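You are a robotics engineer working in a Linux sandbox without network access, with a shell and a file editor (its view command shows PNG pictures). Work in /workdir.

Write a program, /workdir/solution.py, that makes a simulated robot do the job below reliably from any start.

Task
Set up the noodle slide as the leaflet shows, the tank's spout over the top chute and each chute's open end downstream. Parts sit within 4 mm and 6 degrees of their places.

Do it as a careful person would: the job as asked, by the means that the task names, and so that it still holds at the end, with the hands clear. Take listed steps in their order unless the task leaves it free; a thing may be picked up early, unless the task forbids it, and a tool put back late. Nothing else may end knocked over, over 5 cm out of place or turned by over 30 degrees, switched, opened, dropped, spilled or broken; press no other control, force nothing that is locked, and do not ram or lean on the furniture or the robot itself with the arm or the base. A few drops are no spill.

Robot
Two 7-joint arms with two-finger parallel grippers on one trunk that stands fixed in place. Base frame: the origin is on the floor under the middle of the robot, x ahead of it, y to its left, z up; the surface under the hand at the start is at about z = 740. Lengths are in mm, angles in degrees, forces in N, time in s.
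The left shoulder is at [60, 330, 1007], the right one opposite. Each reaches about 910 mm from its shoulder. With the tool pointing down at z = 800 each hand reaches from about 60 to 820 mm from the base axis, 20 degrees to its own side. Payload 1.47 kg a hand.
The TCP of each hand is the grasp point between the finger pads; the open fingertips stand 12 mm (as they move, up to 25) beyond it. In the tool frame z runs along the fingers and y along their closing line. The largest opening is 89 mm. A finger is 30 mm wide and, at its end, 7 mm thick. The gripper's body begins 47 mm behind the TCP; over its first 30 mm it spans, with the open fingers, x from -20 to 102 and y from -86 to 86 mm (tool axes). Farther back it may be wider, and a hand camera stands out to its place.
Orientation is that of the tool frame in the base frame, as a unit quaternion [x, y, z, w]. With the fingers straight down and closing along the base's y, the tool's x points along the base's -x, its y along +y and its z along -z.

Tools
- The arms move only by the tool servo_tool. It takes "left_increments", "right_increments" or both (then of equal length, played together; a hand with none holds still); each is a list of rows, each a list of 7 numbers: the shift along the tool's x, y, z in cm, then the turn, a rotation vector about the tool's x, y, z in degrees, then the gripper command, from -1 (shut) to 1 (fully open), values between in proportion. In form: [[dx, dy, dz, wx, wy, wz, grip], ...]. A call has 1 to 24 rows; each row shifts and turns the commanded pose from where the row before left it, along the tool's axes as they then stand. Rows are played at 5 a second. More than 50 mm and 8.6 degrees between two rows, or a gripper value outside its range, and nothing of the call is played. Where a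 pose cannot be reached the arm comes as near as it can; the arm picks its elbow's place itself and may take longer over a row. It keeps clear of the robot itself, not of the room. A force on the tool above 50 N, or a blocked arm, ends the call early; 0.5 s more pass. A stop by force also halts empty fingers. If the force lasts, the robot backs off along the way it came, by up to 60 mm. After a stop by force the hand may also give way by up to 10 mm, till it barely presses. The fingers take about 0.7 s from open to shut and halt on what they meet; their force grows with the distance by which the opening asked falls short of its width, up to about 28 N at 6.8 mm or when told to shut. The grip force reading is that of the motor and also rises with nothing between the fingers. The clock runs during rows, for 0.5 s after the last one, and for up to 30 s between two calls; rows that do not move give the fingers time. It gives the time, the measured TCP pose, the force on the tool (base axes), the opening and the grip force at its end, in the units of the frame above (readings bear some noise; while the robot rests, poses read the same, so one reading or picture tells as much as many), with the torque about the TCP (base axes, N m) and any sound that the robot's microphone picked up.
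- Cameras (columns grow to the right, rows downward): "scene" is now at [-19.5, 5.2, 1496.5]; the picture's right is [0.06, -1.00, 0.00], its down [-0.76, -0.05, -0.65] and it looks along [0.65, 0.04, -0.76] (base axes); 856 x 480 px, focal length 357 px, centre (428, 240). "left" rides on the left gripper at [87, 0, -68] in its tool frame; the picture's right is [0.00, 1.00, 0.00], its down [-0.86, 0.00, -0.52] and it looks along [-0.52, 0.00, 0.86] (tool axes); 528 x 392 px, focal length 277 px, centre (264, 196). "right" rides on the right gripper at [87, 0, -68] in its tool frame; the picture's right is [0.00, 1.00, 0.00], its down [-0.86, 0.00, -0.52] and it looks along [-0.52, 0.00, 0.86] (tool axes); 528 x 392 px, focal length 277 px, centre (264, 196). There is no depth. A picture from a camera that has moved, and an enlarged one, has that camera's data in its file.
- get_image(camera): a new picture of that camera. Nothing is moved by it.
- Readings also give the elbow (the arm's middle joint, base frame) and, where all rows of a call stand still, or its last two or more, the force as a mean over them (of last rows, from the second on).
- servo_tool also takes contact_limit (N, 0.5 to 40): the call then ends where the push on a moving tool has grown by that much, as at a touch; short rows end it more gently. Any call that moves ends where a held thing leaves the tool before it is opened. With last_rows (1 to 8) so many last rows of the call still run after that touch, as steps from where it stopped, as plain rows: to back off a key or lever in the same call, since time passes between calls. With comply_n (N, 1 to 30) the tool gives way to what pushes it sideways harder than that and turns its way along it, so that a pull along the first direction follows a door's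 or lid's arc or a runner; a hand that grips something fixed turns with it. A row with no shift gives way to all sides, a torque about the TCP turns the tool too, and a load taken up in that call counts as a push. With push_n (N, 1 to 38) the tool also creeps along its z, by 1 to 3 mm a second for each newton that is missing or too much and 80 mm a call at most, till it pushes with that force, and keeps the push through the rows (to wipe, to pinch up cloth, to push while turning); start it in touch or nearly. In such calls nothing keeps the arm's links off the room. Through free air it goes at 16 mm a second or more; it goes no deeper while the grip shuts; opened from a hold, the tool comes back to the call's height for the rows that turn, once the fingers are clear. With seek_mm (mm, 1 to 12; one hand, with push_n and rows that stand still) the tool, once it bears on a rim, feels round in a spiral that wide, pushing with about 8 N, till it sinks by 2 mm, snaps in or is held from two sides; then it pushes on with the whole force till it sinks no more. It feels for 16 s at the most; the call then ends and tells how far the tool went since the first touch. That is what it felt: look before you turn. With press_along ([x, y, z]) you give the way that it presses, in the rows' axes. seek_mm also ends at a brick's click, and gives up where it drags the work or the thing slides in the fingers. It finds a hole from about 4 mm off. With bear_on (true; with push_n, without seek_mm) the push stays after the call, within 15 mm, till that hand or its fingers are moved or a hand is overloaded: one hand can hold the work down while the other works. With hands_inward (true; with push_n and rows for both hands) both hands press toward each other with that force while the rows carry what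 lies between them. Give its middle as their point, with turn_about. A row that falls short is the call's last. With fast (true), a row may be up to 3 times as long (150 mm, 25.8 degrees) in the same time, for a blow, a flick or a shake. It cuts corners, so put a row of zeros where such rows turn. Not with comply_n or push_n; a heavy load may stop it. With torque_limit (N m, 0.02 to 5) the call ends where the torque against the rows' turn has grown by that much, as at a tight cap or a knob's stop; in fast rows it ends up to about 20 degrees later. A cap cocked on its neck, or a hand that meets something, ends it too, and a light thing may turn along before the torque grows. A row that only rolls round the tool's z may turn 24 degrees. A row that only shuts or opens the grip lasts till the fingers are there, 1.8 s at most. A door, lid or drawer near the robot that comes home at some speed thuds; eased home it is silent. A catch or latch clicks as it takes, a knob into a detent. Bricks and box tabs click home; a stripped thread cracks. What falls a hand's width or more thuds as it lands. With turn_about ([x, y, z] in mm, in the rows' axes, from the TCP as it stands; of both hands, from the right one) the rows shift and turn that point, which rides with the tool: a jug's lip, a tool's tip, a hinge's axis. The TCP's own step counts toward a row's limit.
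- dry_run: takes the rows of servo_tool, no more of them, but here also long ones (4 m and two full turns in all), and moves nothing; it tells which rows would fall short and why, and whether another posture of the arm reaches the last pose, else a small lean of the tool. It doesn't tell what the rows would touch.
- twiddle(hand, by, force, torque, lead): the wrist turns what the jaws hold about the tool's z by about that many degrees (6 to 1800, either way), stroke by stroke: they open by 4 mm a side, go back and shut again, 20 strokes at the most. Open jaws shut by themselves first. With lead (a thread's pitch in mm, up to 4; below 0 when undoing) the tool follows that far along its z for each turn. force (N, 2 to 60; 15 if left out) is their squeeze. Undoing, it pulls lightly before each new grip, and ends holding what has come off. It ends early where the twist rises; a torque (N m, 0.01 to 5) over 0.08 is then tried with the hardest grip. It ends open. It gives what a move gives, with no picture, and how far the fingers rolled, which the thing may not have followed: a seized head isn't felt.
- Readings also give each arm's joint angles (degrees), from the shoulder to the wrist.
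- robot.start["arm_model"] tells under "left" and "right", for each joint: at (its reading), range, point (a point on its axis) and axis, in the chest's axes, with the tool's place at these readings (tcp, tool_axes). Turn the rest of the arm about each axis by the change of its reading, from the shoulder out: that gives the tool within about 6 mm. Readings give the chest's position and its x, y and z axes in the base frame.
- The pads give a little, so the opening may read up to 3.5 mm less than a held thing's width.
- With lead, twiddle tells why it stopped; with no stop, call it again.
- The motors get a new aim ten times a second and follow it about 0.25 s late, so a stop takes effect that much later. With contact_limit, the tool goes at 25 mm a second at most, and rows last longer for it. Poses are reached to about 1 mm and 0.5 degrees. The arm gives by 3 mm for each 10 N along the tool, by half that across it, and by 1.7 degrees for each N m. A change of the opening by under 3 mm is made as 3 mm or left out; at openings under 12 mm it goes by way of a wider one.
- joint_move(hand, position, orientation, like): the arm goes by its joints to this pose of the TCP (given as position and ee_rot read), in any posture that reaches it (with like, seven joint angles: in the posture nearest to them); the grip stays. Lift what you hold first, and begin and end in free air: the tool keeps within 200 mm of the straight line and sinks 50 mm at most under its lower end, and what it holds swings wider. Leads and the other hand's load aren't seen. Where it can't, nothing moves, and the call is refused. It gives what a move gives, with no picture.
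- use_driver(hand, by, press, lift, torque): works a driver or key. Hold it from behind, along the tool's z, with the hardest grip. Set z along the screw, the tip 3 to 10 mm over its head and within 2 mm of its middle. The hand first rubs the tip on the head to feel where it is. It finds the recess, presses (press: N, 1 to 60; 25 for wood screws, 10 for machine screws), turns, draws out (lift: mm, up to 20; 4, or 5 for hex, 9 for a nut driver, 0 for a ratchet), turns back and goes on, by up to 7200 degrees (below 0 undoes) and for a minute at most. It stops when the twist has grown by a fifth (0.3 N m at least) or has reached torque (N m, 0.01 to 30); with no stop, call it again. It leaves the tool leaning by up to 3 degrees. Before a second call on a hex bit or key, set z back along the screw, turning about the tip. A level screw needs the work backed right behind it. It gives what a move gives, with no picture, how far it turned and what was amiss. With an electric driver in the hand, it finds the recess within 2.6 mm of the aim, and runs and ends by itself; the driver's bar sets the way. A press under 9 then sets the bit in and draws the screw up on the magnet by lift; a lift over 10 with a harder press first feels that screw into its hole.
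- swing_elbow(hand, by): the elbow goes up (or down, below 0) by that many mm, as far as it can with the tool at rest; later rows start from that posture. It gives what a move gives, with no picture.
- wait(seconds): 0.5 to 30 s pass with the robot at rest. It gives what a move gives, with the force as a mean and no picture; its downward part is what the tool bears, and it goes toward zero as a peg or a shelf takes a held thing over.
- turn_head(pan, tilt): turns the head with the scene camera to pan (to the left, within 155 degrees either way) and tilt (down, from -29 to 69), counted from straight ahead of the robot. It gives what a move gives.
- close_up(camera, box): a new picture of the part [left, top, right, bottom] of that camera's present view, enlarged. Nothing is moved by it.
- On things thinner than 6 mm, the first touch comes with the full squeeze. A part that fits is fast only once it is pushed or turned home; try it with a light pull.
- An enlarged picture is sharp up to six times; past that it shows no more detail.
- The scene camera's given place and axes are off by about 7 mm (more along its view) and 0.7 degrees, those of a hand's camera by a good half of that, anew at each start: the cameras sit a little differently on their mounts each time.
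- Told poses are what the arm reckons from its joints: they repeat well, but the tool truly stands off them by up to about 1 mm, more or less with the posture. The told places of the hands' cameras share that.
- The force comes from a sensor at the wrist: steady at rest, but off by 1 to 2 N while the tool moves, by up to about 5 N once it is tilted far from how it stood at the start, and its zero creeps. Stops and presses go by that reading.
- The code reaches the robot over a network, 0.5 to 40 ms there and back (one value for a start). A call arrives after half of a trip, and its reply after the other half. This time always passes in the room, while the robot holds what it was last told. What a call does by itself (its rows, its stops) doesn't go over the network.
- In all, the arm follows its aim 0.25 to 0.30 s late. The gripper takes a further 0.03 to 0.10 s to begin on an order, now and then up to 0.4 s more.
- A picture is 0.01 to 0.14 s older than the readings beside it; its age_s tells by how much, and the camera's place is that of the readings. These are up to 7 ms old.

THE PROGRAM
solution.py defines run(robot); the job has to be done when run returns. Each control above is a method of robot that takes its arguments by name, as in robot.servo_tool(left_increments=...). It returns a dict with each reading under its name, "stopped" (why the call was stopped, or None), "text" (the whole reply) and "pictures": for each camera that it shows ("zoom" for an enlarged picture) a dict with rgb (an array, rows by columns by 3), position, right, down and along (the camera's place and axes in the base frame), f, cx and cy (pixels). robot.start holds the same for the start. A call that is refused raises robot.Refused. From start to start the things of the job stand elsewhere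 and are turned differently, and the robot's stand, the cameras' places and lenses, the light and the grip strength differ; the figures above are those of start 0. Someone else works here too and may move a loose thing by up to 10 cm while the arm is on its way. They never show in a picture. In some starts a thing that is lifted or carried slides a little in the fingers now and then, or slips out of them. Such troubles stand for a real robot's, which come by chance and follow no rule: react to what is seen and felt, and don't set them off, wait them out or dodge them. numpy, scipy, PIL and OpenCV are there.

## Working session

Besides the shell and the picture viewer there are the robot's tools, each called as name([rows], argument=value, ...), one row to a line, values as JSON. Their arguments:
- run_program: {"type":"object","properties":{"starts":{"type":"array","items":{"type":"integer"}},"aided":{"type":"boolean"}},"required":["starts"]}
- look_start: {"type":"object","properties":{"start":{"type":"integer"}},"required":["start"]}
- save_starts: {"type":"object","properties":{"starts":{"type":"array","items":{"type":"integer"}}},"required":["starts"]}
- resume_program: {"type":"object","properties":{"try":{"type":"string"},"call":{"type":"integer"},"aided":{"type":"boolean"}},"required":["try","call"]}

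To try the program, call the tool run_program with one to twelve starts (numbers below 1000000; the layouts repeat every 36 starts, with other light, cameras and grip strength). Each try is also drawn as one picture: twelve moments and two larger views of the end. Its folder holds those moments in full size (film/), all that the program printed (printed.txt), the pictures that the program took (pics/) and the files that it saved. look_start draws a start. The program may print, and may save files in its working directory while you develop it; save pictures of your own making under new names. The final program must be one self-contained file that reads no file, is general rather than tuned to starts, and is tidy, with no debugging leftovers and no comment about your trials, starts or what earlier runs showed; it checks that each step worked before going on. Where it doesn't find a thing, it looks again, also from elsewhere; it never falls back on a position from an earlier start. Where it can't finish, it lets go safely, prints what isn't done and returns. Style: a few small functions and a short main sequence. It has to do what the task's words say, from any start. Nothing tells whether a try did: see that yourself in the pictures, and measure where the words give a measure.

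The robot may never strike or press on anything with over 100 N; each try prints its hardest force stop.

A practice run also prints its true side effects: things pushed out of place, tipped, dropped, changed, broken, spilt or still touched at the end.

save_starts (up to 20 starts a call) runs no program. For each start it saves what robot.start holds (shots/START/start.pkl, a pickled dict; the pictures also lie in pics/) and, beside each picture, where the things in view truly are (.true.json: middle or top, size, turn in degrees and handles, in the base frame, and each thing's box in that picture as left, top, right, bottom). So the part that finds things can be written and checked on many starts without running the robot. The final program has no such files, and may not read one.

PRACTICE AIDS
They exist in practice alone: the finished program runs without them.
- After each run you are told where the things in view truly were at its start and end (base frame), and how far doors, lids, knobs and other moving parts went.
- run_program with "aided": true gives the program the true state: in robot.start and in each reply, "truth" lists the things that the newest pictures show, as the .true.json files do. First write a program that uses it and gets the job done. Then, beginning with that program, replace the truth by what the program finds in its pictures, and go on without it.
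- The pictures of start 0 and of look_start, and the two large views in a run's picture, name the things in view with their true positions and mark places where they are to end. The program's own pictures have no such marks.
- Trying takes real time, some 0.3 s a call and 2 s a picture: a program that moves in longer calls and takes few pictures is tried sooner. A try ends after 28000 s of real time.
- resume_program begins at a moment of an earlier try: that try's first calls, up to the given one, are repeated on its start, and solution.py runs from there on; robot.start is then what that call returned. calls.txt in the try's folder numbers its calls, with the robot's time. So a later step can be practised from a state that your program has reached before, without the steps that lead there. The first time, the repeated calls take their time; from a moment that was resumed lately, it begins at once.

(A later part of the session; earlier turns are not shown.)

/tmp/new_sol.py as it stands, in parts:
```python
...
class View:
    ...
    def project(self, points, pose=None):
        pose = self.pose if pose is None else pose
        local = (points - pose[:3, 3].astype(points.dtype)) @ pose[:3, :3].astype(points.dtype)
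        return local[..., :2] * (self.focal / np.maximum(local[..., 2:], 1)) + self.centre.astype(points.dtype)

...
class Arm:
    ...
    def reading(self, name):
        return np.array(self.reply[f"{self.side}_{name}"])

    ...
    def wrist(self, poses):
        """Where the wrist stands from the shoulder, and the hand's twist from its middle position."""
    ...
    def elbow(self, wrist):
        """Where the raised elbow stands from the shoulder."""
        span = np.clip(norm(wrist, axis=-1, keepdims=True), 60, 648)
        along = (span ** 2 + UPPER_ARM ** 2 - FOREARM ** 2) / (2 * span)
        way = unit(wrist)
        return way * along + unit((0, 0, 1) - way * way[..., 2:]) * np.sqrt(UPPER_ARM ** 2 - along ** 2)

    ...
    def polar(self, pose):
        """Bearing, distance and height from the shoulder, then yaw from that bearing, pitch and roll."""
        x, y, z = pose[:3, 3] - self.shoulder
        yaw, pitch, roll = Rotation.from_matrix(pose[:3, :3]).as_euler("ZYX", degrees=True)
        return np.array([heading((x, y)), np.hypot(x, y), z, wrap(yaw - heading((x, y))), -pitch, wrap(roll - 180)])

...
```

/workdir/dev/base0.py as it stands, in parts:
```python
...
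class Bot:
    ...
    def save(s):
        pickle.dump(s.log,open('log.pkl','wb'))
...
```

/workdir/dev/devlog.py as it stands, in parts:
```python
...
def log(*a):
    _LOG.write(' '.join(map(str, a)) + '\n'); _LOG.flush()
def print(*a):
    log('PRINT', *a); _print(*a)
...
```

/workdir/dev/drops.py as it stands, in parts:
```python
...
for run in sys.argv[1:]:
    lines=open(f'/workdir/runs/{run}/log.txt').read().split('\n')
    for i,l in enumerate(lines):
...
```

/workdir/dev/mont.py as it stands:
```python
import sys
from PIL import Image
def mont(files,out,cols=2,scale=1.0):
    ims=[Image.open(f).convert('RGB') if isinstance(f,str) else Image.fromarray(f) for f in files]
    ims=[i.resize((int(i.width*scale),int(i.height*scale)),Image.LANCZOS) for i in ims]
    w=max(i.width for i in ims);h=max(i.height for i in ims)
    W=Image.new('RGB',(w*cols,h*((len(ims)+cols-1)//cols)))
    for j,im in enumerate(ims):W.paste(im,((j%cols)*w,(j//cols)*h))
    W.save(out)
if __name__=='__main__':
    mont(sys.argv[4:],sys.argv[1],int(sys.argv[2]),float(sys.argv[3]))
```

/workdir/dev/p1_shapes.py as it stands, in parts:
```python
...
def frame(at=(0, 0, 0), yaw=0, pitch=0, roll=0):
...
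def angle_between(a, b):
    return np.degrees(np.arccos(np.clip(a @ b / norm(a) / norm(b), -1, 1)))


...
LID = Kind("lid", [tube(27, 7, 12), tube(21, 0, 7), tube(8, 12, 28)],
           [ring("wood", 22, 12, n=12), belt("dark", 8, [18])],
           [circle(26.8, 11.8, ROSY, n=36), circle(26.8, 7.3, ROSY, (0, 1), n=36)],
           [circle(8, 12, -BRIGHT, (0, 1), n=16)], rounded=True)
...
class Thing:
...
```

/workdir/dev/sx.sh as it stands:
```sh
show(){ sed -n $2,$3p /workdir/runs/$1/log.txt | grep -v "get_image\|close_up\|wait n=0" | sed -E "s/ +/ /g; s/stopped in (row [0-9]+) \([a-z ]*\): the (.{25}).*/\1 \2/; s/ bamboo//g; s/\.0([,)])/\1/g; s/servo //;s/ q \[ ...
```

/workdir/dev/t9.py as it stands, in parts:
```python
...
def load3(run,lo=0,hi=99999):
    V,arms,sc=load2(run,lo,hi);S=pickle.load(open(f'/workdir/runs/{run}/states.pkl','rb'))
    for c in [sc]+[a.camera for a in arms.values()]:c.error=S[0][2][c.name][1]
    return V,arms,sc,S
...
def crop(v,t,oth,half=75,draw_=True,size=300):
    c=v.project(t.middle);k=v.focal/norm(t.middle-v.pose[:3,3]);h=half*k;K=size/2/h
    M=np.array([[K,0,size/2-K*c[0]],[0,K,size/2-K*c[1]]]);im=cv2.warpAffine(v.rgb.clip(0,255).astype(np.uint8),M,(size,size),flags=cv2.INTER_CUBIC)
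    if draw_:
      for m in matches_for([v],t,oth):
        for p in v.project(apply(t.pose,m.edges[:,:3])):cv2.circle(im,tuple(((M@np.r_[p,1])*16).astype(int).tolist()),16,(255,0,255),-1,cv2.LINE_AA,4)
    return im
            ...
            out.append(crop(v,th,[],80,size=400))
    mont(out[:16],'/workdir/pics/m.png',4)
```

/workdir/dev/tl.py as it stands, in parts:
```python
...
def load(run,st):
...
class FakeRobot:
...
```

```bash
cd /workdir/dev; sed -n 1066,1110p ../runs/027_start44/log.txt | grep -v "get_image\|close_up\|wait n=0" | sed -E "s/ +/ /g" | cut -c1-210; sh sx.sh 027_start44 1145 1283 | grep "FIT\|MOVE\|contact\|PRINT" | cut -c1-170
```

```text
MOVE long chute left cost 40 sink 10.0 [ 10. 355. -221. -1. 25. 0.] [525.2 18.8 912. ] cpu 517
 c736 t=1028.2 servo n=1 l [478.0, -105.9, 985.2] q [ 5 42 64 77 -38 84 -114] F [0.3, -0.6, 0.1] w 64.1 
 c737 t=1029.2 servo n=2 l [477.9, -106.1, 1025.3] q [ 8 41 64 70 -36 89 -116] F [0.4, -0.4, 0.8] w 64.1 
 c738 t=1035.4 servo n=24 l [431.4, 367.8, 1027.3] q [-60 -52 39 145 47 65 -50] F [0.3, 0.0, 0.5] w 64.1 
 c739 t=1036.3 servo n=2 l [408.3, 392.8, 1026.9] q [-63 -60 38 149 48 65 -39] F [0.4, -0.3, 0.7] w 64.1 
 c740 t=1038.2 servo n=5 l [409.0, 393.1, 856.7] q [-55 -34 57 164 70 24 -50] F [0.3, -0.4, 0.7] w 64.1 
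 FIT101 follow_thing long chute sup 1.00 n86 [1.] d [ 1.17 -0.07 0.16 0. 0. -0.02] at [412.7 393.3 740.2] tilt 0.0 sh [0. 0. 0.]
 c743 t=1042.6 servo n=8 l [410.3, 393.2, 785.8] q [-91 -14 97 156 110 7 -91] F [0.1, -0.3, 0.4] w 64.1 {'contact_limit': 6} 
 FIT102 follow_thing long chute sup 0.85 n40 [0.8] d [ 0.24 0.26 -0.25 0. 0. 0.01] at [412.9 393.6 740. ] tilt 0.0 sh [0. 0. 0.]
 c746 t=1045.3 servo n=1 l [410.4, 393.3, 786.1] q [-91 -14 97 156 110 7 -91] F [0.3, -0.4, 0.9] w 43.6 
 c747 t=1046.7 servo n=4 l [410.2, 392.9, 818.0] q [-108 4 107 146 147 -13 -141] F [0.4, -0.1, -0.3] w 43.6 
 T [('long bamboo chute', (412.0, 393.0, 799.0), -171.0, 0)]
 T [('long bamboo chute', (412.0, 393.0, 798.0), -171.0, 0)]
 FIT103 measure_load long chute sup 0.67 n138 [0.9] d [ 2.63 -0.68 -0.56 -0.73 0.17 0.01] at [409.9 393.9 771.3] tilt 0.7 sh [-1.1 0.5 -0.3]
 c751 t=1050.7 servo n=6 l [409.9, 393.4, 1041.1] q [-124 28 136 122 146 -58 -145] F [0.1, 0.0, -0.2] w 43.6 
 T [('long bamboo chute', (412.0, 393.0, 1021.0), -171.0, 0)]
 c752 t=1053.1 servo n=12 l [528.0, 136.6, 1039.6] q [-138 -49 152 40 176 -94 -89] F [0.4, 0.1, -0.1] w 43.6 
 T [('long bamboo chute', (529.0, 138.0, 1020.0), -112.0, 1)]
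PRINT the left arm fell short
 c753 t=1053.8 servo n=1 l [527.9, 136.8, 1039.2] q [-138 -49 152 40 176 -94 -89] F [0.3, -0.2, -0.4] w 43.6 
 c754 t=1056.8 servo n=22 l [577.6, 126.6, 1039.2] q [-151 -26 174 69 176 -61 -166] F [0.0, 0.0, 0.1] w 43.6 
 T [('long bamboo chute', (579.0, 127.0, 1020.0), 169.0, 1)]
 c755 t=1062.2 servo n=24 l [578.2, 127.1, 919.8] q [-149 -27 172 87 176 -42 -164] F [0.0, -0.2, -0.1] w 43.6 {'contact_limit': 4} 
 T [('long bamboo chute', (580.0, 127.0, 900.0), 169.0, 1)]
 c756 t=1064.9 servo n=24 l [579.4, 127.3, 877.6] q [-149 -30 172 90 176 -36 -164] F [0.2, 0.0, 1.7] w 43.6 {'contact_limit': 4} stopped in row 11 (left hand): the force on the tool changed by as much as was as
 T [('long bamboo chute', (581.0, 127.0, 858.0), 169.0, 1), ('long bamboo post', (527.0, 88.0, 834.0), -106.0, 0), ('longest bamboo post', (524.0, 182.0, 855.0), -46.0, 3)]
 c757 t=1066.0 servo n=1 l [578.7, 127.3, 877.9] q [-149 -29 171 91 176 -35 -163] F [0.3, -0.3, 1.7] w 64.4 
 T [('long bamboo chute', (579.0, 128.0, 794.0), 170.0, 21), ('long bamboo post', (526.0, 88.0, 834.0), -106.0, 0), ('longest bamboo post', (523.0, 182.0, 855.0), -46.0, 4), ('woven strainer', (418.0, 152.0, 80
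 c758 t=1067.6 servo n=5 l [578.4, 128.0, 947.0] q [-149 -26 172 85 176 -45 -165] F [0.5, -0.3, 0.7] w 64.4 
 T [('longest bamboo post', (529.0, 178.0, 855.0), -46.0, 0)]
 c761 t=1070.4 servo n=6 l [577.3, 127.3, 1126.9] q [-153 -34 174 41 176 -80 -167] F [0.2, -0.3, 0.9] w 64.4 
 c762 t=1071.2 servo n=2 l [576.5, 127.0, 1140.2] q [-153 -41 174 27 176 -87 -168] F [0.5, 0.0, 0.5] w 64.4 
 c763 t=1076.5 joint n=0 l [230.1, 679.8, 1149.6] q [-64 -15 0 102 0 93 0] F [0.3, -0.3, 0.6] w 64.4 
MOVE long chute left cost 4 sink 10.0 [ -21. 557. -191. 12. -13. 0.] [525.2 18.8 912. ] cpu 695
 FIT104 follow_thing long chute sup 0.90 n80 [0.9] d [-10.17 1.34 2.12 -0.54 0.27 0.17] at [558.2 130.4 772.7] tilt 12.9 sh [0. 0. 0.]
 c814 t=1211.4 n=8 l [568.1, 129.7, 817.1] F [0, -0.2, 0.0] w 64.4 {'contact_limit': 6} 
 FIT105 follow_thing long chute sup 1.00 n44 [1.] d [-0.18 -0.07 -0.55 0.03 -0.18 -0.03] at [558.1 130.4 772.2] tilt 12.7 sh [0. 0. 0.]
 FIT106 measure_load long chute sup 0.68 n120 [0.9] d [-2.01 1.13 -0.23 1.2 -0.2 -0.27] at [556.9 132.8 804.6] tilt 12.5 sh [0.7 0.8 0. ]
 FIT107 measure_load long chute sup 0.65 n146 [1.] d [-0.38 0.84 0.34 -0.13 0.34 0.01] at [524.5 17.3 934.6] tilt 0.1 sh [0.1 0.4 0.2]
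 FIT108 measure_load long chute sup 0.66 n147 [1.] d [-2.29 -0.33 -2.22 0.54 -1.03 0.28] at [525.3 19.6 925.7] tilt 1.4 sh [0.3 0.7 0. ]
 FIT109 measure_load long chute sup 0.64 n147 [1.] d [ 1.37 0.36 -0.05 0.29 -0.03 0.02] at [525.8 17.1 927.3] tilt 0.1 sh [ 0.1 0.4 -0.1]
 c844 t=1247.7 n=11 l [525.2, 16.4, 956.8] F [-0.1, -0.3, 0.9] w 43.2 {'contact_limit': 5} row 11 force on the tool changed
 FIT110 confirm long chute sup 0.36 n195 [0.8] d [ 1.03 2.2 1.5 -3.08 -2.89 -1.27] at [527.6 19.6 913.6] tilt 4.2 sh [-0.6 0.4 -0.6]
MOVE long chute left cost 6 sink 10.0 [-33. 558. -47. -59. 3. 3.] [525.2 18.8 912. ] cpu 708
 FIT111 follow_thing long chute sup 0.58 n86 [0.9] d [ 0.84 12.52 -1.25 -2.4 0.63 0.19] at [528.1 31. 912.4] tilt 5.9 sh [0. 0. 0.]
 c855 t=1261.0 n=8 l [525.7, 36.2, 959.4] F [0.2, 0, 0.4] w 64.1 {'contact_limit': 6} 
 FIT112 follow_thing long chute sup 0.96 n45 [1.] d [-0.37 -0.2 -3.03 -2.61 1.42 0.13] at [527.1 29.6 909.5] tilt 8.1 sh [0. 0. 0.]
 FIT113 measure_load long chute sup 0.63 n156 [1.] d [ 0.62 0.04 -0.3 -0.57 -0.01 0.07] at [526.7 28.9 941.5] tilt 8.0 sh [-0.1 0.5 -0.2]
 FIT114 measure_load long chute sup 0.62 n154 [0.9] d [ 1.11 -0.37 0.07 0. 0.05 -0.01] at [525.2 17.5 933.6] tilt 0.2 sh [ 0. 0.4 -0.1]
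 FIT115 measure_load long chute sup 0.61 n152 [0.9] d [ 0.54 0.17 -0.13 0.04 -0.01 -0.06] at [525.6 18.5 927.5] tilt 0.1 sh [ 0.2 0.5 -0.1]
 c880 t=1288.0 n=10 l [524.8, 21.2, 959.9] F [0.3, 0.6, 2.7] w 43.6 {'contact_limit': 5} 
 FIT116 confirm long chute sup 0.28 n192 [0.8] d [-0.15 1.08 -0.77 -0.12 1.44 -1.92] at [524.4 19.8 911.2] tilt 1.4 sh [-0.1 0.4 -0.1]
PRINT the long chute did not stay
```

```bash
cd /workdir/dev; cat > s6.py <<'E'
from tl import *
import os,re
rows=[]
A={}
for run in sorted(os.listdir('/workdir/runs')):
    if run<'016' or not os.path.exists(f'/workdir/runs/{run}/log.pkl'):continue
    L=pickle.load(open(f'/workdir/runs/{run}/log.pkl','rb'))
    if not A:A={n:Arm(FakeRobot(L[0][2]),n) for n in('left','right')}
    for i,(n,k,r) in enumerate(L):
        if n!='servo_tool':continue
        a=A['left' if 'left_increments' in k else 'right'];a.reply=r;P=a.pose
        w,tw=a.wrist(P);e=a.elbow(w);q=a.reading('joint angles')
        rows.append((int(run[:3]),int(run.split('start')[1]),i,norm(w),angle_between(w-e,P[:3,2]),a.polar(P)[4],a.polar(P)[1],tw,*q,*P[:3,3]))
    del L
np.save('wr.npy',rows)
E
python3 s6.py; python3 -c "
import numpy as np
np.set_printoptions(precision=0,suppress=True,linewidth=170)
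R=np.load('wr.npy');print(len(R))
for lo in range(0,70,5):
    m=(R[:,4]>=lo)&(R[:,4]<lo+5)
    if m.any():print('pred',lo,m.sum(),'j6',np.percentile(R[m,13],[0,10,50,90]),'j3',np.percentile(abs(R[m,10]),[50,90,100]),'span',np.percentile(R[m,3],[0,50,100]))
for lo in range(120,320,20):
    m=(R[:,3]>=lo)&(R[:,3]<lo+20)
    if m.any():print('span',lo,m.sum(),'j6',np.percentile(R[m,13],[0,10,50,90]),'j3',np.percentile(abs(R[m,10]),[50,90,100]))
m=R[:,13]<22
seen=set()
for r in R[m]:
    k=(r[0],r[1],r[2]//15)
    if k not in seen:seen.add(k);print(r)
"
```

```text
11453
pred 0 16 j6 [-16. -16.  -8.  13.] j3 [ 41. 102. 108.] span [184. 219. 294.]
pred 5 35 j6 [-21.  -6.  -2.   1.] j3 [ 23. 140. 157.] span [179. 276. 445.]
pred 10 31 j6 [-4. -4.  8. 19.] j3 [ 28.  69. 143.] span [205. 300. 360.]
pred 15 41 j6 [-32.   2.  10.  12.] j3 [  8.  43. 120.] span [183. 316. 489.]
pred 20 67 j6 [ 8.  9. 12. 24.] j3 [ 29.  81. 127.] span [187. 332. 474.]
pred 25 76 j6 [-42.  12.  15.  23.] j3 [ 29.  62. 172.] span [193. 383. 620.]
pred 30 95 j6 [-47.  20.  21.  34.] j3 [34. 65. 87.] span [196. 394. 616.]
pred 35 256 j6 [-53.  23.  27.  34.] j3 [ 36. 140. 172.] span [180. 416. 631.]
pred 40 478 j6 [-25.  28.  31.  37.] j3 [ 35.  56. 148.] span [218. 358. 631.]
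pred 45 586 j6 [-64.  34.  37.  43.] j3 [ 34.  58. 148.] span [172. 410. 615.]
pred 50 714 j6 [-61.  39.  42.  47.] j3 [ 35.  57. 174.] span [239. 450. 625.]
pred 55 1024 j6 [-74.  44.  47.  52.] j3 [ 35.  55. 136.] span [184. 454. 629.]
pred 60 989 j6 [-58.  49.  52.  57.] j3 [ 35.  51. 136.] span [248. 505. 631.]
pred 65 1122 j6 [-87.  54.  58.  63.] j3 [ 37.  53. 174.] span [183. 540. 643.]
span 160 5 j6 [-21.   4.  41.  41.] j3 [35. 36. 36.]
span 180 39 j6 [-80. -19.  21.  37.] j3 [ 28.  54. 107.]
span 200 33 j6 [-32.   9.  29.  49.] j3 [33. 67. 81.]
span 220 74 j6 [-92.  -3.  29.  54.] j3 [32. 55. 63.]
span 240 92 j6 [-88.   3.  34.  54.] j3 [ 34.  52. 108.]
span 260 95 j6 [-88.  -1.  28.  64.] j3 [30. 65. 99.]
span 280 166 j6 [-72.   8.  32.  48.] j3 [ 38.  72. 136.]
span 300 158 j6 [-6.  9. 34. 52.] j3 [ 37.  65. 141.]
[  16.   17.   85.  316.   20.   25.  487.   -2.  -65.    6.   60.  145.  -21.    8.   14.  546. -344.  856.]
[  16.   17.   91.  315.    7.   25.  488.   -3.  -25.   18.   13.  139.  -63.   -2.   50.  547. -345.  786.]
[  16.   17.  162.  235.   23.   12.  360.    8.  -42.   -5.   52.  161.   11.   11.   -0.  418. -290.  789.]
[  16.   17.  165.  236.   23.   12.  361.    8.  -42.   -5.   52.  161.   11.   11.   -1.  418. -290.  789.]
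[ 16.  36.  96. 343.  34.  12. 466.  -3. -26.   8.  36. 140.  -8.  22.   9. 517. 238. 825.]
[ 16.  36. 105. 344.  33.  12. 468.  -4. -28.  11.  37. 139. -14.  20.  14. 519. 238. 813.]
[  16.   39.   87.  283.   24.   12.  409.   -3.  -32.    6.   42.  152.  -13.   12.    7.  458. -237.  787.]
[  16.   39.   90.  284.   24.   12.  410.   -2.  -31.    6.   42.  152.  -13.   12.    8.  460. -237.  789.]
[  16.   41.   81.  248.   18.   25.  418.    4.  -53.  -16.   65.  155.   51.   11.  -35.  478. -311.  856.]
[  16.   41.  309.  434.   37.   25.  587.  -41.  -31.   25.   42.  120.   -3.   22.  -37.  632. -199.  860.]
[ 16.  41. 319. 416.  32.  24. 578.  -4.  -6.  18.  42. 123. -23.  21.  13. 527.  11. 890.]
[ 16.  41. 330. 414.  31.  24. 579.  -4.  -5.  18.  40. 123. -25.  20.  15. 528.  11. 884.]
[  16.   45.  107.  473.   31.   25.  645.   -4.  -24.   29.   21.  109.  -21.   20.   11.  704. -365.  856.]
[  16.   45.  182.  343.   29.   12.  469.   -6.  -24.   15.   30.  139.  -19.   17.    8.  523. -256.  789.]
[  16.   45.  249.  467.   34.   25.  631.  -26.  -22.   30.   32.  111.  -14.   21.  -14.  681. -218.  859.]
[ 16.  45. 654. 290.  18.  25. 461.   2. -13.  -1.  43. 150.   8.   6.  -8. 464. 108. 854.]
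[ 16.  45. 660. 290.   4.  25. 461.   2.  26.  14.  -5. 148. -39.  -8.  31. 465. 109. 783.]
[ 16.  46. 146. 213.  34.  13. 334.   7. -20. -19.   7. 165.  18.  21. -18. 386. 404. 831.]
[  16.   55.   78.  343.   22.   25.  513.    7. -118.  -12.  127.  138.   30.   11.  -17.  571. -286.  857.]
[  16.   55.  202.  265.   25.   12.  390.   -5.  -34.    2.   59.  156.   -2.   12.   -2.  409. -156.  790.]
[  16.   55.  310.  443.   31.   25.  610.  -18.  -23.   28.   39.  116.  -26.   20.    1.  647. -164.  859.]
[ 16.  55. 374. 423.  33.  25. 587.   5. -17.  14.  26. 122.  -9.  21.   2. 640. 239. 904.]
[ 16.  55. 375. 422.  33.  25. 585.   5. -17.  14.  26. 122.  -9.  21.   2. 638. 240. 903.]
[ 16.  55. 497. 284.   6.  38. 492.  -6. -70.   5. 102. 147. -52.  -5.  38. 427.  -2. 900.]
[ 16.  55. 510. 281.   3.  37. 490.  -6. -46.  17.  77. 140. -94.   5.  72. 426.  -4. 879.]
[  18.   21.  141.  320.   20.   25.  491.  -11.  -90.   -9.  117.  142.   44.   12.  -43.  512. -139.  857.]
[  18.   21.  152.  317.   19.   25.  488.  -10.  -93.  -10.  120.  142.   48.   12.  -45.  510. -140.  850.]
[  19.   24.  385.  419.   33.   25.  582.   -7.  -14.   13.   23.  123.   -6.   20.   -2.  634. -237.  903.]
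[  19.   57.   81.  379.   31.   12.  505.    4.  -24.   20.   26.  131.  -26.   21.   23.  564. -300.  787.]
[ 19.  73. 400. 395.  23.  26. 568. -10.  18.  18.  21. 128.  -6.  10.  -5. 494.  35. 847.]
[ 19.  73. 405. 399.  25.  24. 566.  -9.  16.  19.  22. 127. -10.  12.  -1. 492.  36. 839.]
[ 19.  73. 462. 377.  32.  12. 499.  27. -42.  20.  26. 132.  -8.  20. -21. 544. 452. 786.]
[ 19.  73. 465. 378.  33.  12. 499.  28. -43.  20.  26. 132.  -8.  20. -21. 544. 452. 786.]
[ 19.  73. 532. 275.  14.  25. 447.  -2. -46.   2.  44. 153. -14.   1.  12. 507. 320. 831.]
[ 19.  73. 543. 275.   8.  25. 448.  -1. -32.   9.  23. 148. -57.  -1.  47. 507. 319. 805.]
[ 19.  74. 344. 386.  29.  25. 552.  -5.   4.   9.  21. 130.  -4.  16.  -2. 556. -88. 889.]
[ 19.  74. 348. 383.  27.  25. 551.  -5.   5.  10.  20. 131.  -5.  15.  -1. 556. -89. 883.]
[  19.   76.   79.  318.   22.   25.  486.  -19.  -26.    3.   29.  144.   25.   10.  -36.  546. -314.  857.]
[  19.   76.  559.  198.   18.   25.  368.    7.  -22.  -19.   18.  168.   15.    6.   -4.  422. -394.  854.]
[ 19.  79. 151. 208.  23.  12. 333. -14.  -9. -16.  67. 163.  54.  18. -51. 280. -80. 789.]
[  19.   79.  187.  284.   24.   25.  449.    4.  -40.   -8.   30.  152.   10.   11.   -4.  499. -424.  880.]
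[ 19.  79. 398. 343.  27.  25. 507.  -5. -54.   3.  60. 139. -12.  15.  14. 563. 270. 889.]
[ 19.  79. 405. 343.  26.  25. 508.  -5. -57.   5.  63. 139. -20.  14.  20. 564. 268. 883.]
[ 19.  80. 469. 189.  20.  25. 357.   2. -22. -22.  19. 169.  32.   9. -24. 412. 393. 856.]
[ 22.  26.  96. 330.  33.  13. 457.   0. -67.   9.  64. 142. -15.  21.  11. 517. 336. 830.]
[  22.   28.  218.  246.   24.   25.  410.    5.  -28.  -16.   19.  159.   11.   11.   -4.  461. -413.  880.]
[  22.   28.  225.  240.   15.   25.  411.    5.  -20.   -7.    8.  160.   -9.    2.   11.  463. -414.  842.]
[  22.   28.  366.  324.   33.   25.  477.    3.   -3.   -9.    5.  144.   -0.   21.    3.  537. -311.  929.]
[ 22.  28. 589. 420.  26.  25. 591.   4. -25.  19.  13. 122.  -9.  14.   3. 640. 443. 857.]
[ 23.  24. 521. 289.  25.  25. 450.  31. -22.  -3. -10. 149.  37.  14. -56. 437. 575. 856.]
[ 23.  24. 527. 285.  13.  25. 451.  30. -23.  11.  -4. 143.  77.   7. -92. 439. 574. 786.]
[ 23.  24. 556. 246.  26.  25. 404.  34. -10. -13. -26. 158.  25.  12. -50. 390. 563. 855.]
[ 23.  26. 103. 331.  33.  13. 458.   0. -68.  10.  65. 142. -17.  21.  13. 518. 336. 830.]
[  23.   26.  149.  269.   24.   12.  395.   -2.  -40.    5.   65.  154.  -17.   12.   11.  407. -141.  789.]
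[  23.   26.  152.  269.   24.   12.  396.   -2.  -40.    5.   65.  154.  -17.   12.   11.  408. -141.  789.]
[ 23.  26. 298. 453.  33.  25. 620.   6.  14.  22.  22. 114. -23.  22.  22. 560.  37. 884.]
[ 23.  26. 306. 453.  31.  24. 621.   5.  16.  25.  20. 114. -25.  20.  23. 561.  38. 860.]
[  23.   28.  185.  244.   24.   25.  408.    5.  -24.  -16.   14.  160.    7.   11.   -1.  459. -414.  879.]
[  23.   28.  323.  324.   34.   25.  476.    3.   -3.  -10.    6.  144.   -2.   21.    4.  536. -311.  930.]
[  23.   28.  330.  313.   27.   25.  476.    3.   -3.   -5.    6.  146.   -2.   14.    4.  535. -310.  892.]
[ 23.  28. 530. 454.  30.  25. 624.  11. -29.  27.  26. 114. -18.  18.   3. 684. 357. 857.]
[ 23.  62.  99. 330.  33.  13. 458.   0. -70.  11.  66. 142. -17.  21.  13. 518. 336. 830.]
[ 23.  62. 559. 280.  68.  72. 455. -87. -52. -52.  89. 148. -56.  21. 131. 493. 190. 915.]
[ 23.  62. 570. 301.  70.  72. 455. -88. -62. -63. 105. 145. -53.  16. 143. 493. 189. 828.]
[ 23.  74. 320. 388.  30.  24. 550.  -5. -15.  11.  40. 130. -13.  18.   5. 555. -89. 889.]
[ 23.  74. 331. 384.  28.  25. 550.  -5. -13.  12.  38. 130. -16.  16.   7. 555. -89. 884.]
[ 25.  24. 144. 461.  32.  64. 693.  -1.  17.  51. -23. 112.  -8. -46.  22. 753. 328. 822.]
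[ 25.  24. 153. 478.  36.  64. 693.  -0.  16.  59. -21. 108.  -5. -50.  21. 753. 328. 774.]
[ 26.  80.  66. 483.  18.  45. 695. -37.  -5.  42.  -6.  96. -93.  11. 111. 747. 438. 797.]
[ 26.  80.  75. 484.  17.  46. 697. -37.  -4.  43.  -8.  94. -98.  10. 116. 748. 439. 791.]
[ 26.  80. 149. 483.  56.  64. 658. -80.  53.  67. -64. 106. -24.  17. 104. 708. 443. 827.]
[ 26.  80. 150. 494.  56.  63. 658. -80.  52.  72. -62. 104. -22.  16. 107. 709. 441. 782.]
[ 27.  37. 429. 396.  24.  25. 568. -10.  12.  18.  26. 128. -14.  11.   2. 494.  36. 847.]
[ 27.  37. 437. 403.  27.  23. 566. -10.  11.  20.  28. 126. -12.  14.  -0. 492.  35. 842.]
[ 27.  37. 521. 378.  33.  12. 498.  27. -51.  21.  34. 132. -17.  21. -15. 544. 450. 787.]
[ 27.  37. 597. 361.  19.  25. 532.  -8. -32.  18.  34. 132. -48.  12.  45. 589. 279. 831.]
[ 27.  37. 602. 359.  14.  25. 531.  -9. -28.  21.  28. 131. -60.  10.  56. 588. 279. 804.]
[ 27.  37. 615. 362.  25.  25. 530.  -8. -41.  12.  45. 134. -35.  15.  34. 588. 280. 868.]
[ 27.  38. 370. 392.  31.  24. 555.  -5.  -5.  11.  30. 129.  -9.  18.   3. 559. -88. 890.]
[ 27.  38. 375. 385.  28.  25. 552.  -4.  -4.  11.  29. 130. -11.  15.   4. 557. -90. 884.]
[  27.   38.  699.  332.   22.   45.  544.   39.  -34.   16.   23.  128.  109.   12. -126.  594.  436.  840.]
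[  27.   38.  705.  344.   26.   44.  543.   39.  -28.   26.   16.  124.  126.   15. -146.  593.  436.  771.]
[  27.   38.  765.  179.    8.   38.  391.   -3.    9.  -10.  -23.  172.   12.  -21.  -12.  436. -439.  853.]
[  27.   40.   85.  316.   22.   25.  484.  -18.  -26.    3.   30.  144.   23.    9.  -35.  544. -314.  855.]
[  27.   40.   91.  315.   10.   25.  485.  -18.  -23.   16.   27.  145.   20.   -4.  -35.  544. -316.  787.]
[  27.   40.  458.  284.   26.  -15.  410. -138.  -60.    9.   57.  152.   10.   12.  131.  470.  329.  786.]
[  27.   40.  587.  372.    6.   65.  581.   -1. -144.   12.  139.  125.  -70.   -1.   60.  641.  326. 1149.]
[  27.   40.  761.  321.   28.  -19.  473.  132.  -50.    2.   29.  143.  -25.   16. -115.  503.  496.  855.]
[  27.   40.  767.  302.    7.  -19.  473.  135.  -11.   15.  -16.  146.  -39.   -6. -102.  501.  499.  784.]
[  27.   40.  801.  196.   19.   25.  364.    8.  -31.  -21.   32.  167.   34.    8.  -16.  419. -390.  854.]
[  27.   40.  813.  196.   33.   31.  359.   14.  -26.  -42.   26.  168.   25.   21.   -7.  416. -379.  935.]
[  27.   40.  831.  208.   27.   25.  365.  -38.  -11.  -18.    2.  164.   45.   16.  -66.  418. -398.  853.]
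[  27.   43.  250.  284.   23.   25.  450.    4.  -40.   -8.   30.  152.   11.   10.   -4.  501. -422.  879.]
[  27.   43.  256.  277.    9.   25.  450.    4.  -41.    8.   19.  148.  -58.   -1.   51.  501. -424.  809.]
[ 27.  43. 433. 346.  29.  25. 507.  15. -37.   2.  44. 139.  13.  16. -23. 564. 270. 892.]
[ 27.  43. 437. 345.  27.  25. 509.  15. -36.   3.  43. 139.  10.  14. -21. 565. 270. 883.]
[ 27.  43. 522. 243.  30.  25. 393.  45. -33. -12.   8. 157.  48.  21. -76. 418. 492. 856.]
[  27.   43.  525.  238.   18.   25.  392.   45.  -27.    3.    6.  152.   78.   12. -105.  418.  491.  786.]
[ 27.  43. 670. 270.  49.  58. 495.  17. -20.  32. -22. 153. -15. -64.  12. 466. 613. 826.]
[ 27.  43. 675. 291.  56.  59. 494.  17. -21.  43. -19. 149. -12. -71.  12. 464. 613. 783.]
[ 27.  43. 746. 228.  70.  64. 433.  16. -59.  39.  21. 163.  -5. -82. -16. 420. 570. 823.]
[ 27.  43. 751. 259.  76.  63. 432.  18. -57.  51.  17. 157.  -8. -87. -19. 419. 571. 773.]
[ 27.  43. 802. 242.  19.  25. 411.  12. -16. -10.   8. 159.  28.   7. -32. 464. 408. 856.]
[  27.   44.  611.  470.   38.   64.  693.  -63.  -50.   67.   45.  102.  -61.  -19.   -6.  753. -320.  821.]
[  27.   44.  616.  482.   39.   63.  692.  -63.  -48.   73.   43.   98.  -62.  -21.   -8.  752. -320.  775.]
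[ 27.  44. 743. 185.   3.  25. 356.   2. -91. -14.  97. 156. 110.   7. -91. 410. 393. 786.]
[  27.   44.  751.  290.   62.   25.  356.    1. -124.   28.  136.  122.  146.  -58. -145.  410.  393. 1041.]
[ 27.  47. 608. 333.  29. -29. 496. 132. -30.   6.  16. 137. -57.  22. -94. 539. 460. 855.]
[ 27.  47. 615. 330.  24. -30. 499. 132. -31.  12.  16. 135. -72.  20. -80. 541. 462. 817.]
[  27.   47.  739.  211.    8.   38.  423.   -7.    7.   -5.  -43.  166.   -4.  -20.   -3.  415. -561.  853.]
[  27.   47.  769.  234.   24.   38.  424.  -51.   -8.   -7.  -23.  152.   88.   16. -114.  427. -543.  853.]
```

```bash
cd /workdir/dev; n=$(grep -n "DROP lid" ../runs/027_start37/log.txt | cut -d: -f1); sh sx.sh 027_start37 $((n-3)) $((n+14)) | cut -c1-150; cat > s1.py <<'E'
from t9 import *
import re
ims=[]
for run in ('027_start37','027_start38','027_start40','027_start43','027_start47'):
    txt=open(f'/workdir/runs/{run}/log.txt').read();a=txt[:txt.index('DROP lid')];c=int(re.findall(r'\n  c(\d+) ',a)[-1])
    p=re.findall(r'measure_load lid.* at \[(.*?)\]',a)[-1];p=np.array(p.split(),float)*(1,1,0)+(0,0,745)
    V,arms,sc,S=load3(run,c,c+22)
    v=min([v for v in V if v.camera.name=='scene'],key=lambda v:norm(v.project(p)-v.centre))
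    ims.append(crop(v,Thing(LID,frame(p)),[],160,False,400))
mont(ims,'/workdir/pics/m.png',5)
E
python3 s1.py
```

```text
 FIT109 measure_load lid sup 0.82 n57 [0.6 0.9] d [ 0.23 0.51 -0.5 -0.09 0.05 -0.11] at [ 401. -301.2 770.3] tilt 0.1 sh [-0.7 0.7 0. ]
DROP lid 119.35775680486579
 c665 t=833.6 n=3 l [405.1, -306.4, 934.5] F [-0.1, 0.1, -0.4] w 15.6 
 c666 t=835.3 n=2 l [392.3, -318.1, 954.9] F [0.3, 0.4, 0.3] w 88.7 
 c667 t=836.5 n=3 l [392.3, -318, 954.6] F [0, 0.2, 0.0] w 88.7 
 c668 t=837.8 n=1 l [392.4, -318, 954.6] F [0.2, 0.8, 0.1] w 0.0 
PRINT dropped lid
 c669 t=838.5 n=1 l [392.4, -318, 954.6] F [0.1, 0.4, 0.1] w 0.0 
 c670 t=839.5 n=1 l [392.4, -318, 954.6] F [0.1, 0.5, 0.2] w 40.1 
 c671 t=841.1 n=5 l [392.1, -318, 1023.8] F [0.4, 0.3, -0.3] w 40.1 
 c674 t=844.3 n=4 l [371.4, -278.3, 1149.2] F [0.2, 0.7, 0.0] w 40.1 
 c675 t=849.6 n=24 l [589.9, 418.8, 1149.4] F [0.1, 0.1, -0.1] w 40.1 
 c676 t=853.9 n=18 l [234.5, 680.8, 1148.5] F [0, 0.6, 0.3] w 40.1 
 c677 t=854.7 n=1 l [229.5, 679.2, 1149.4] F [0.2, 0.7, 0.1] w 40.1 
```

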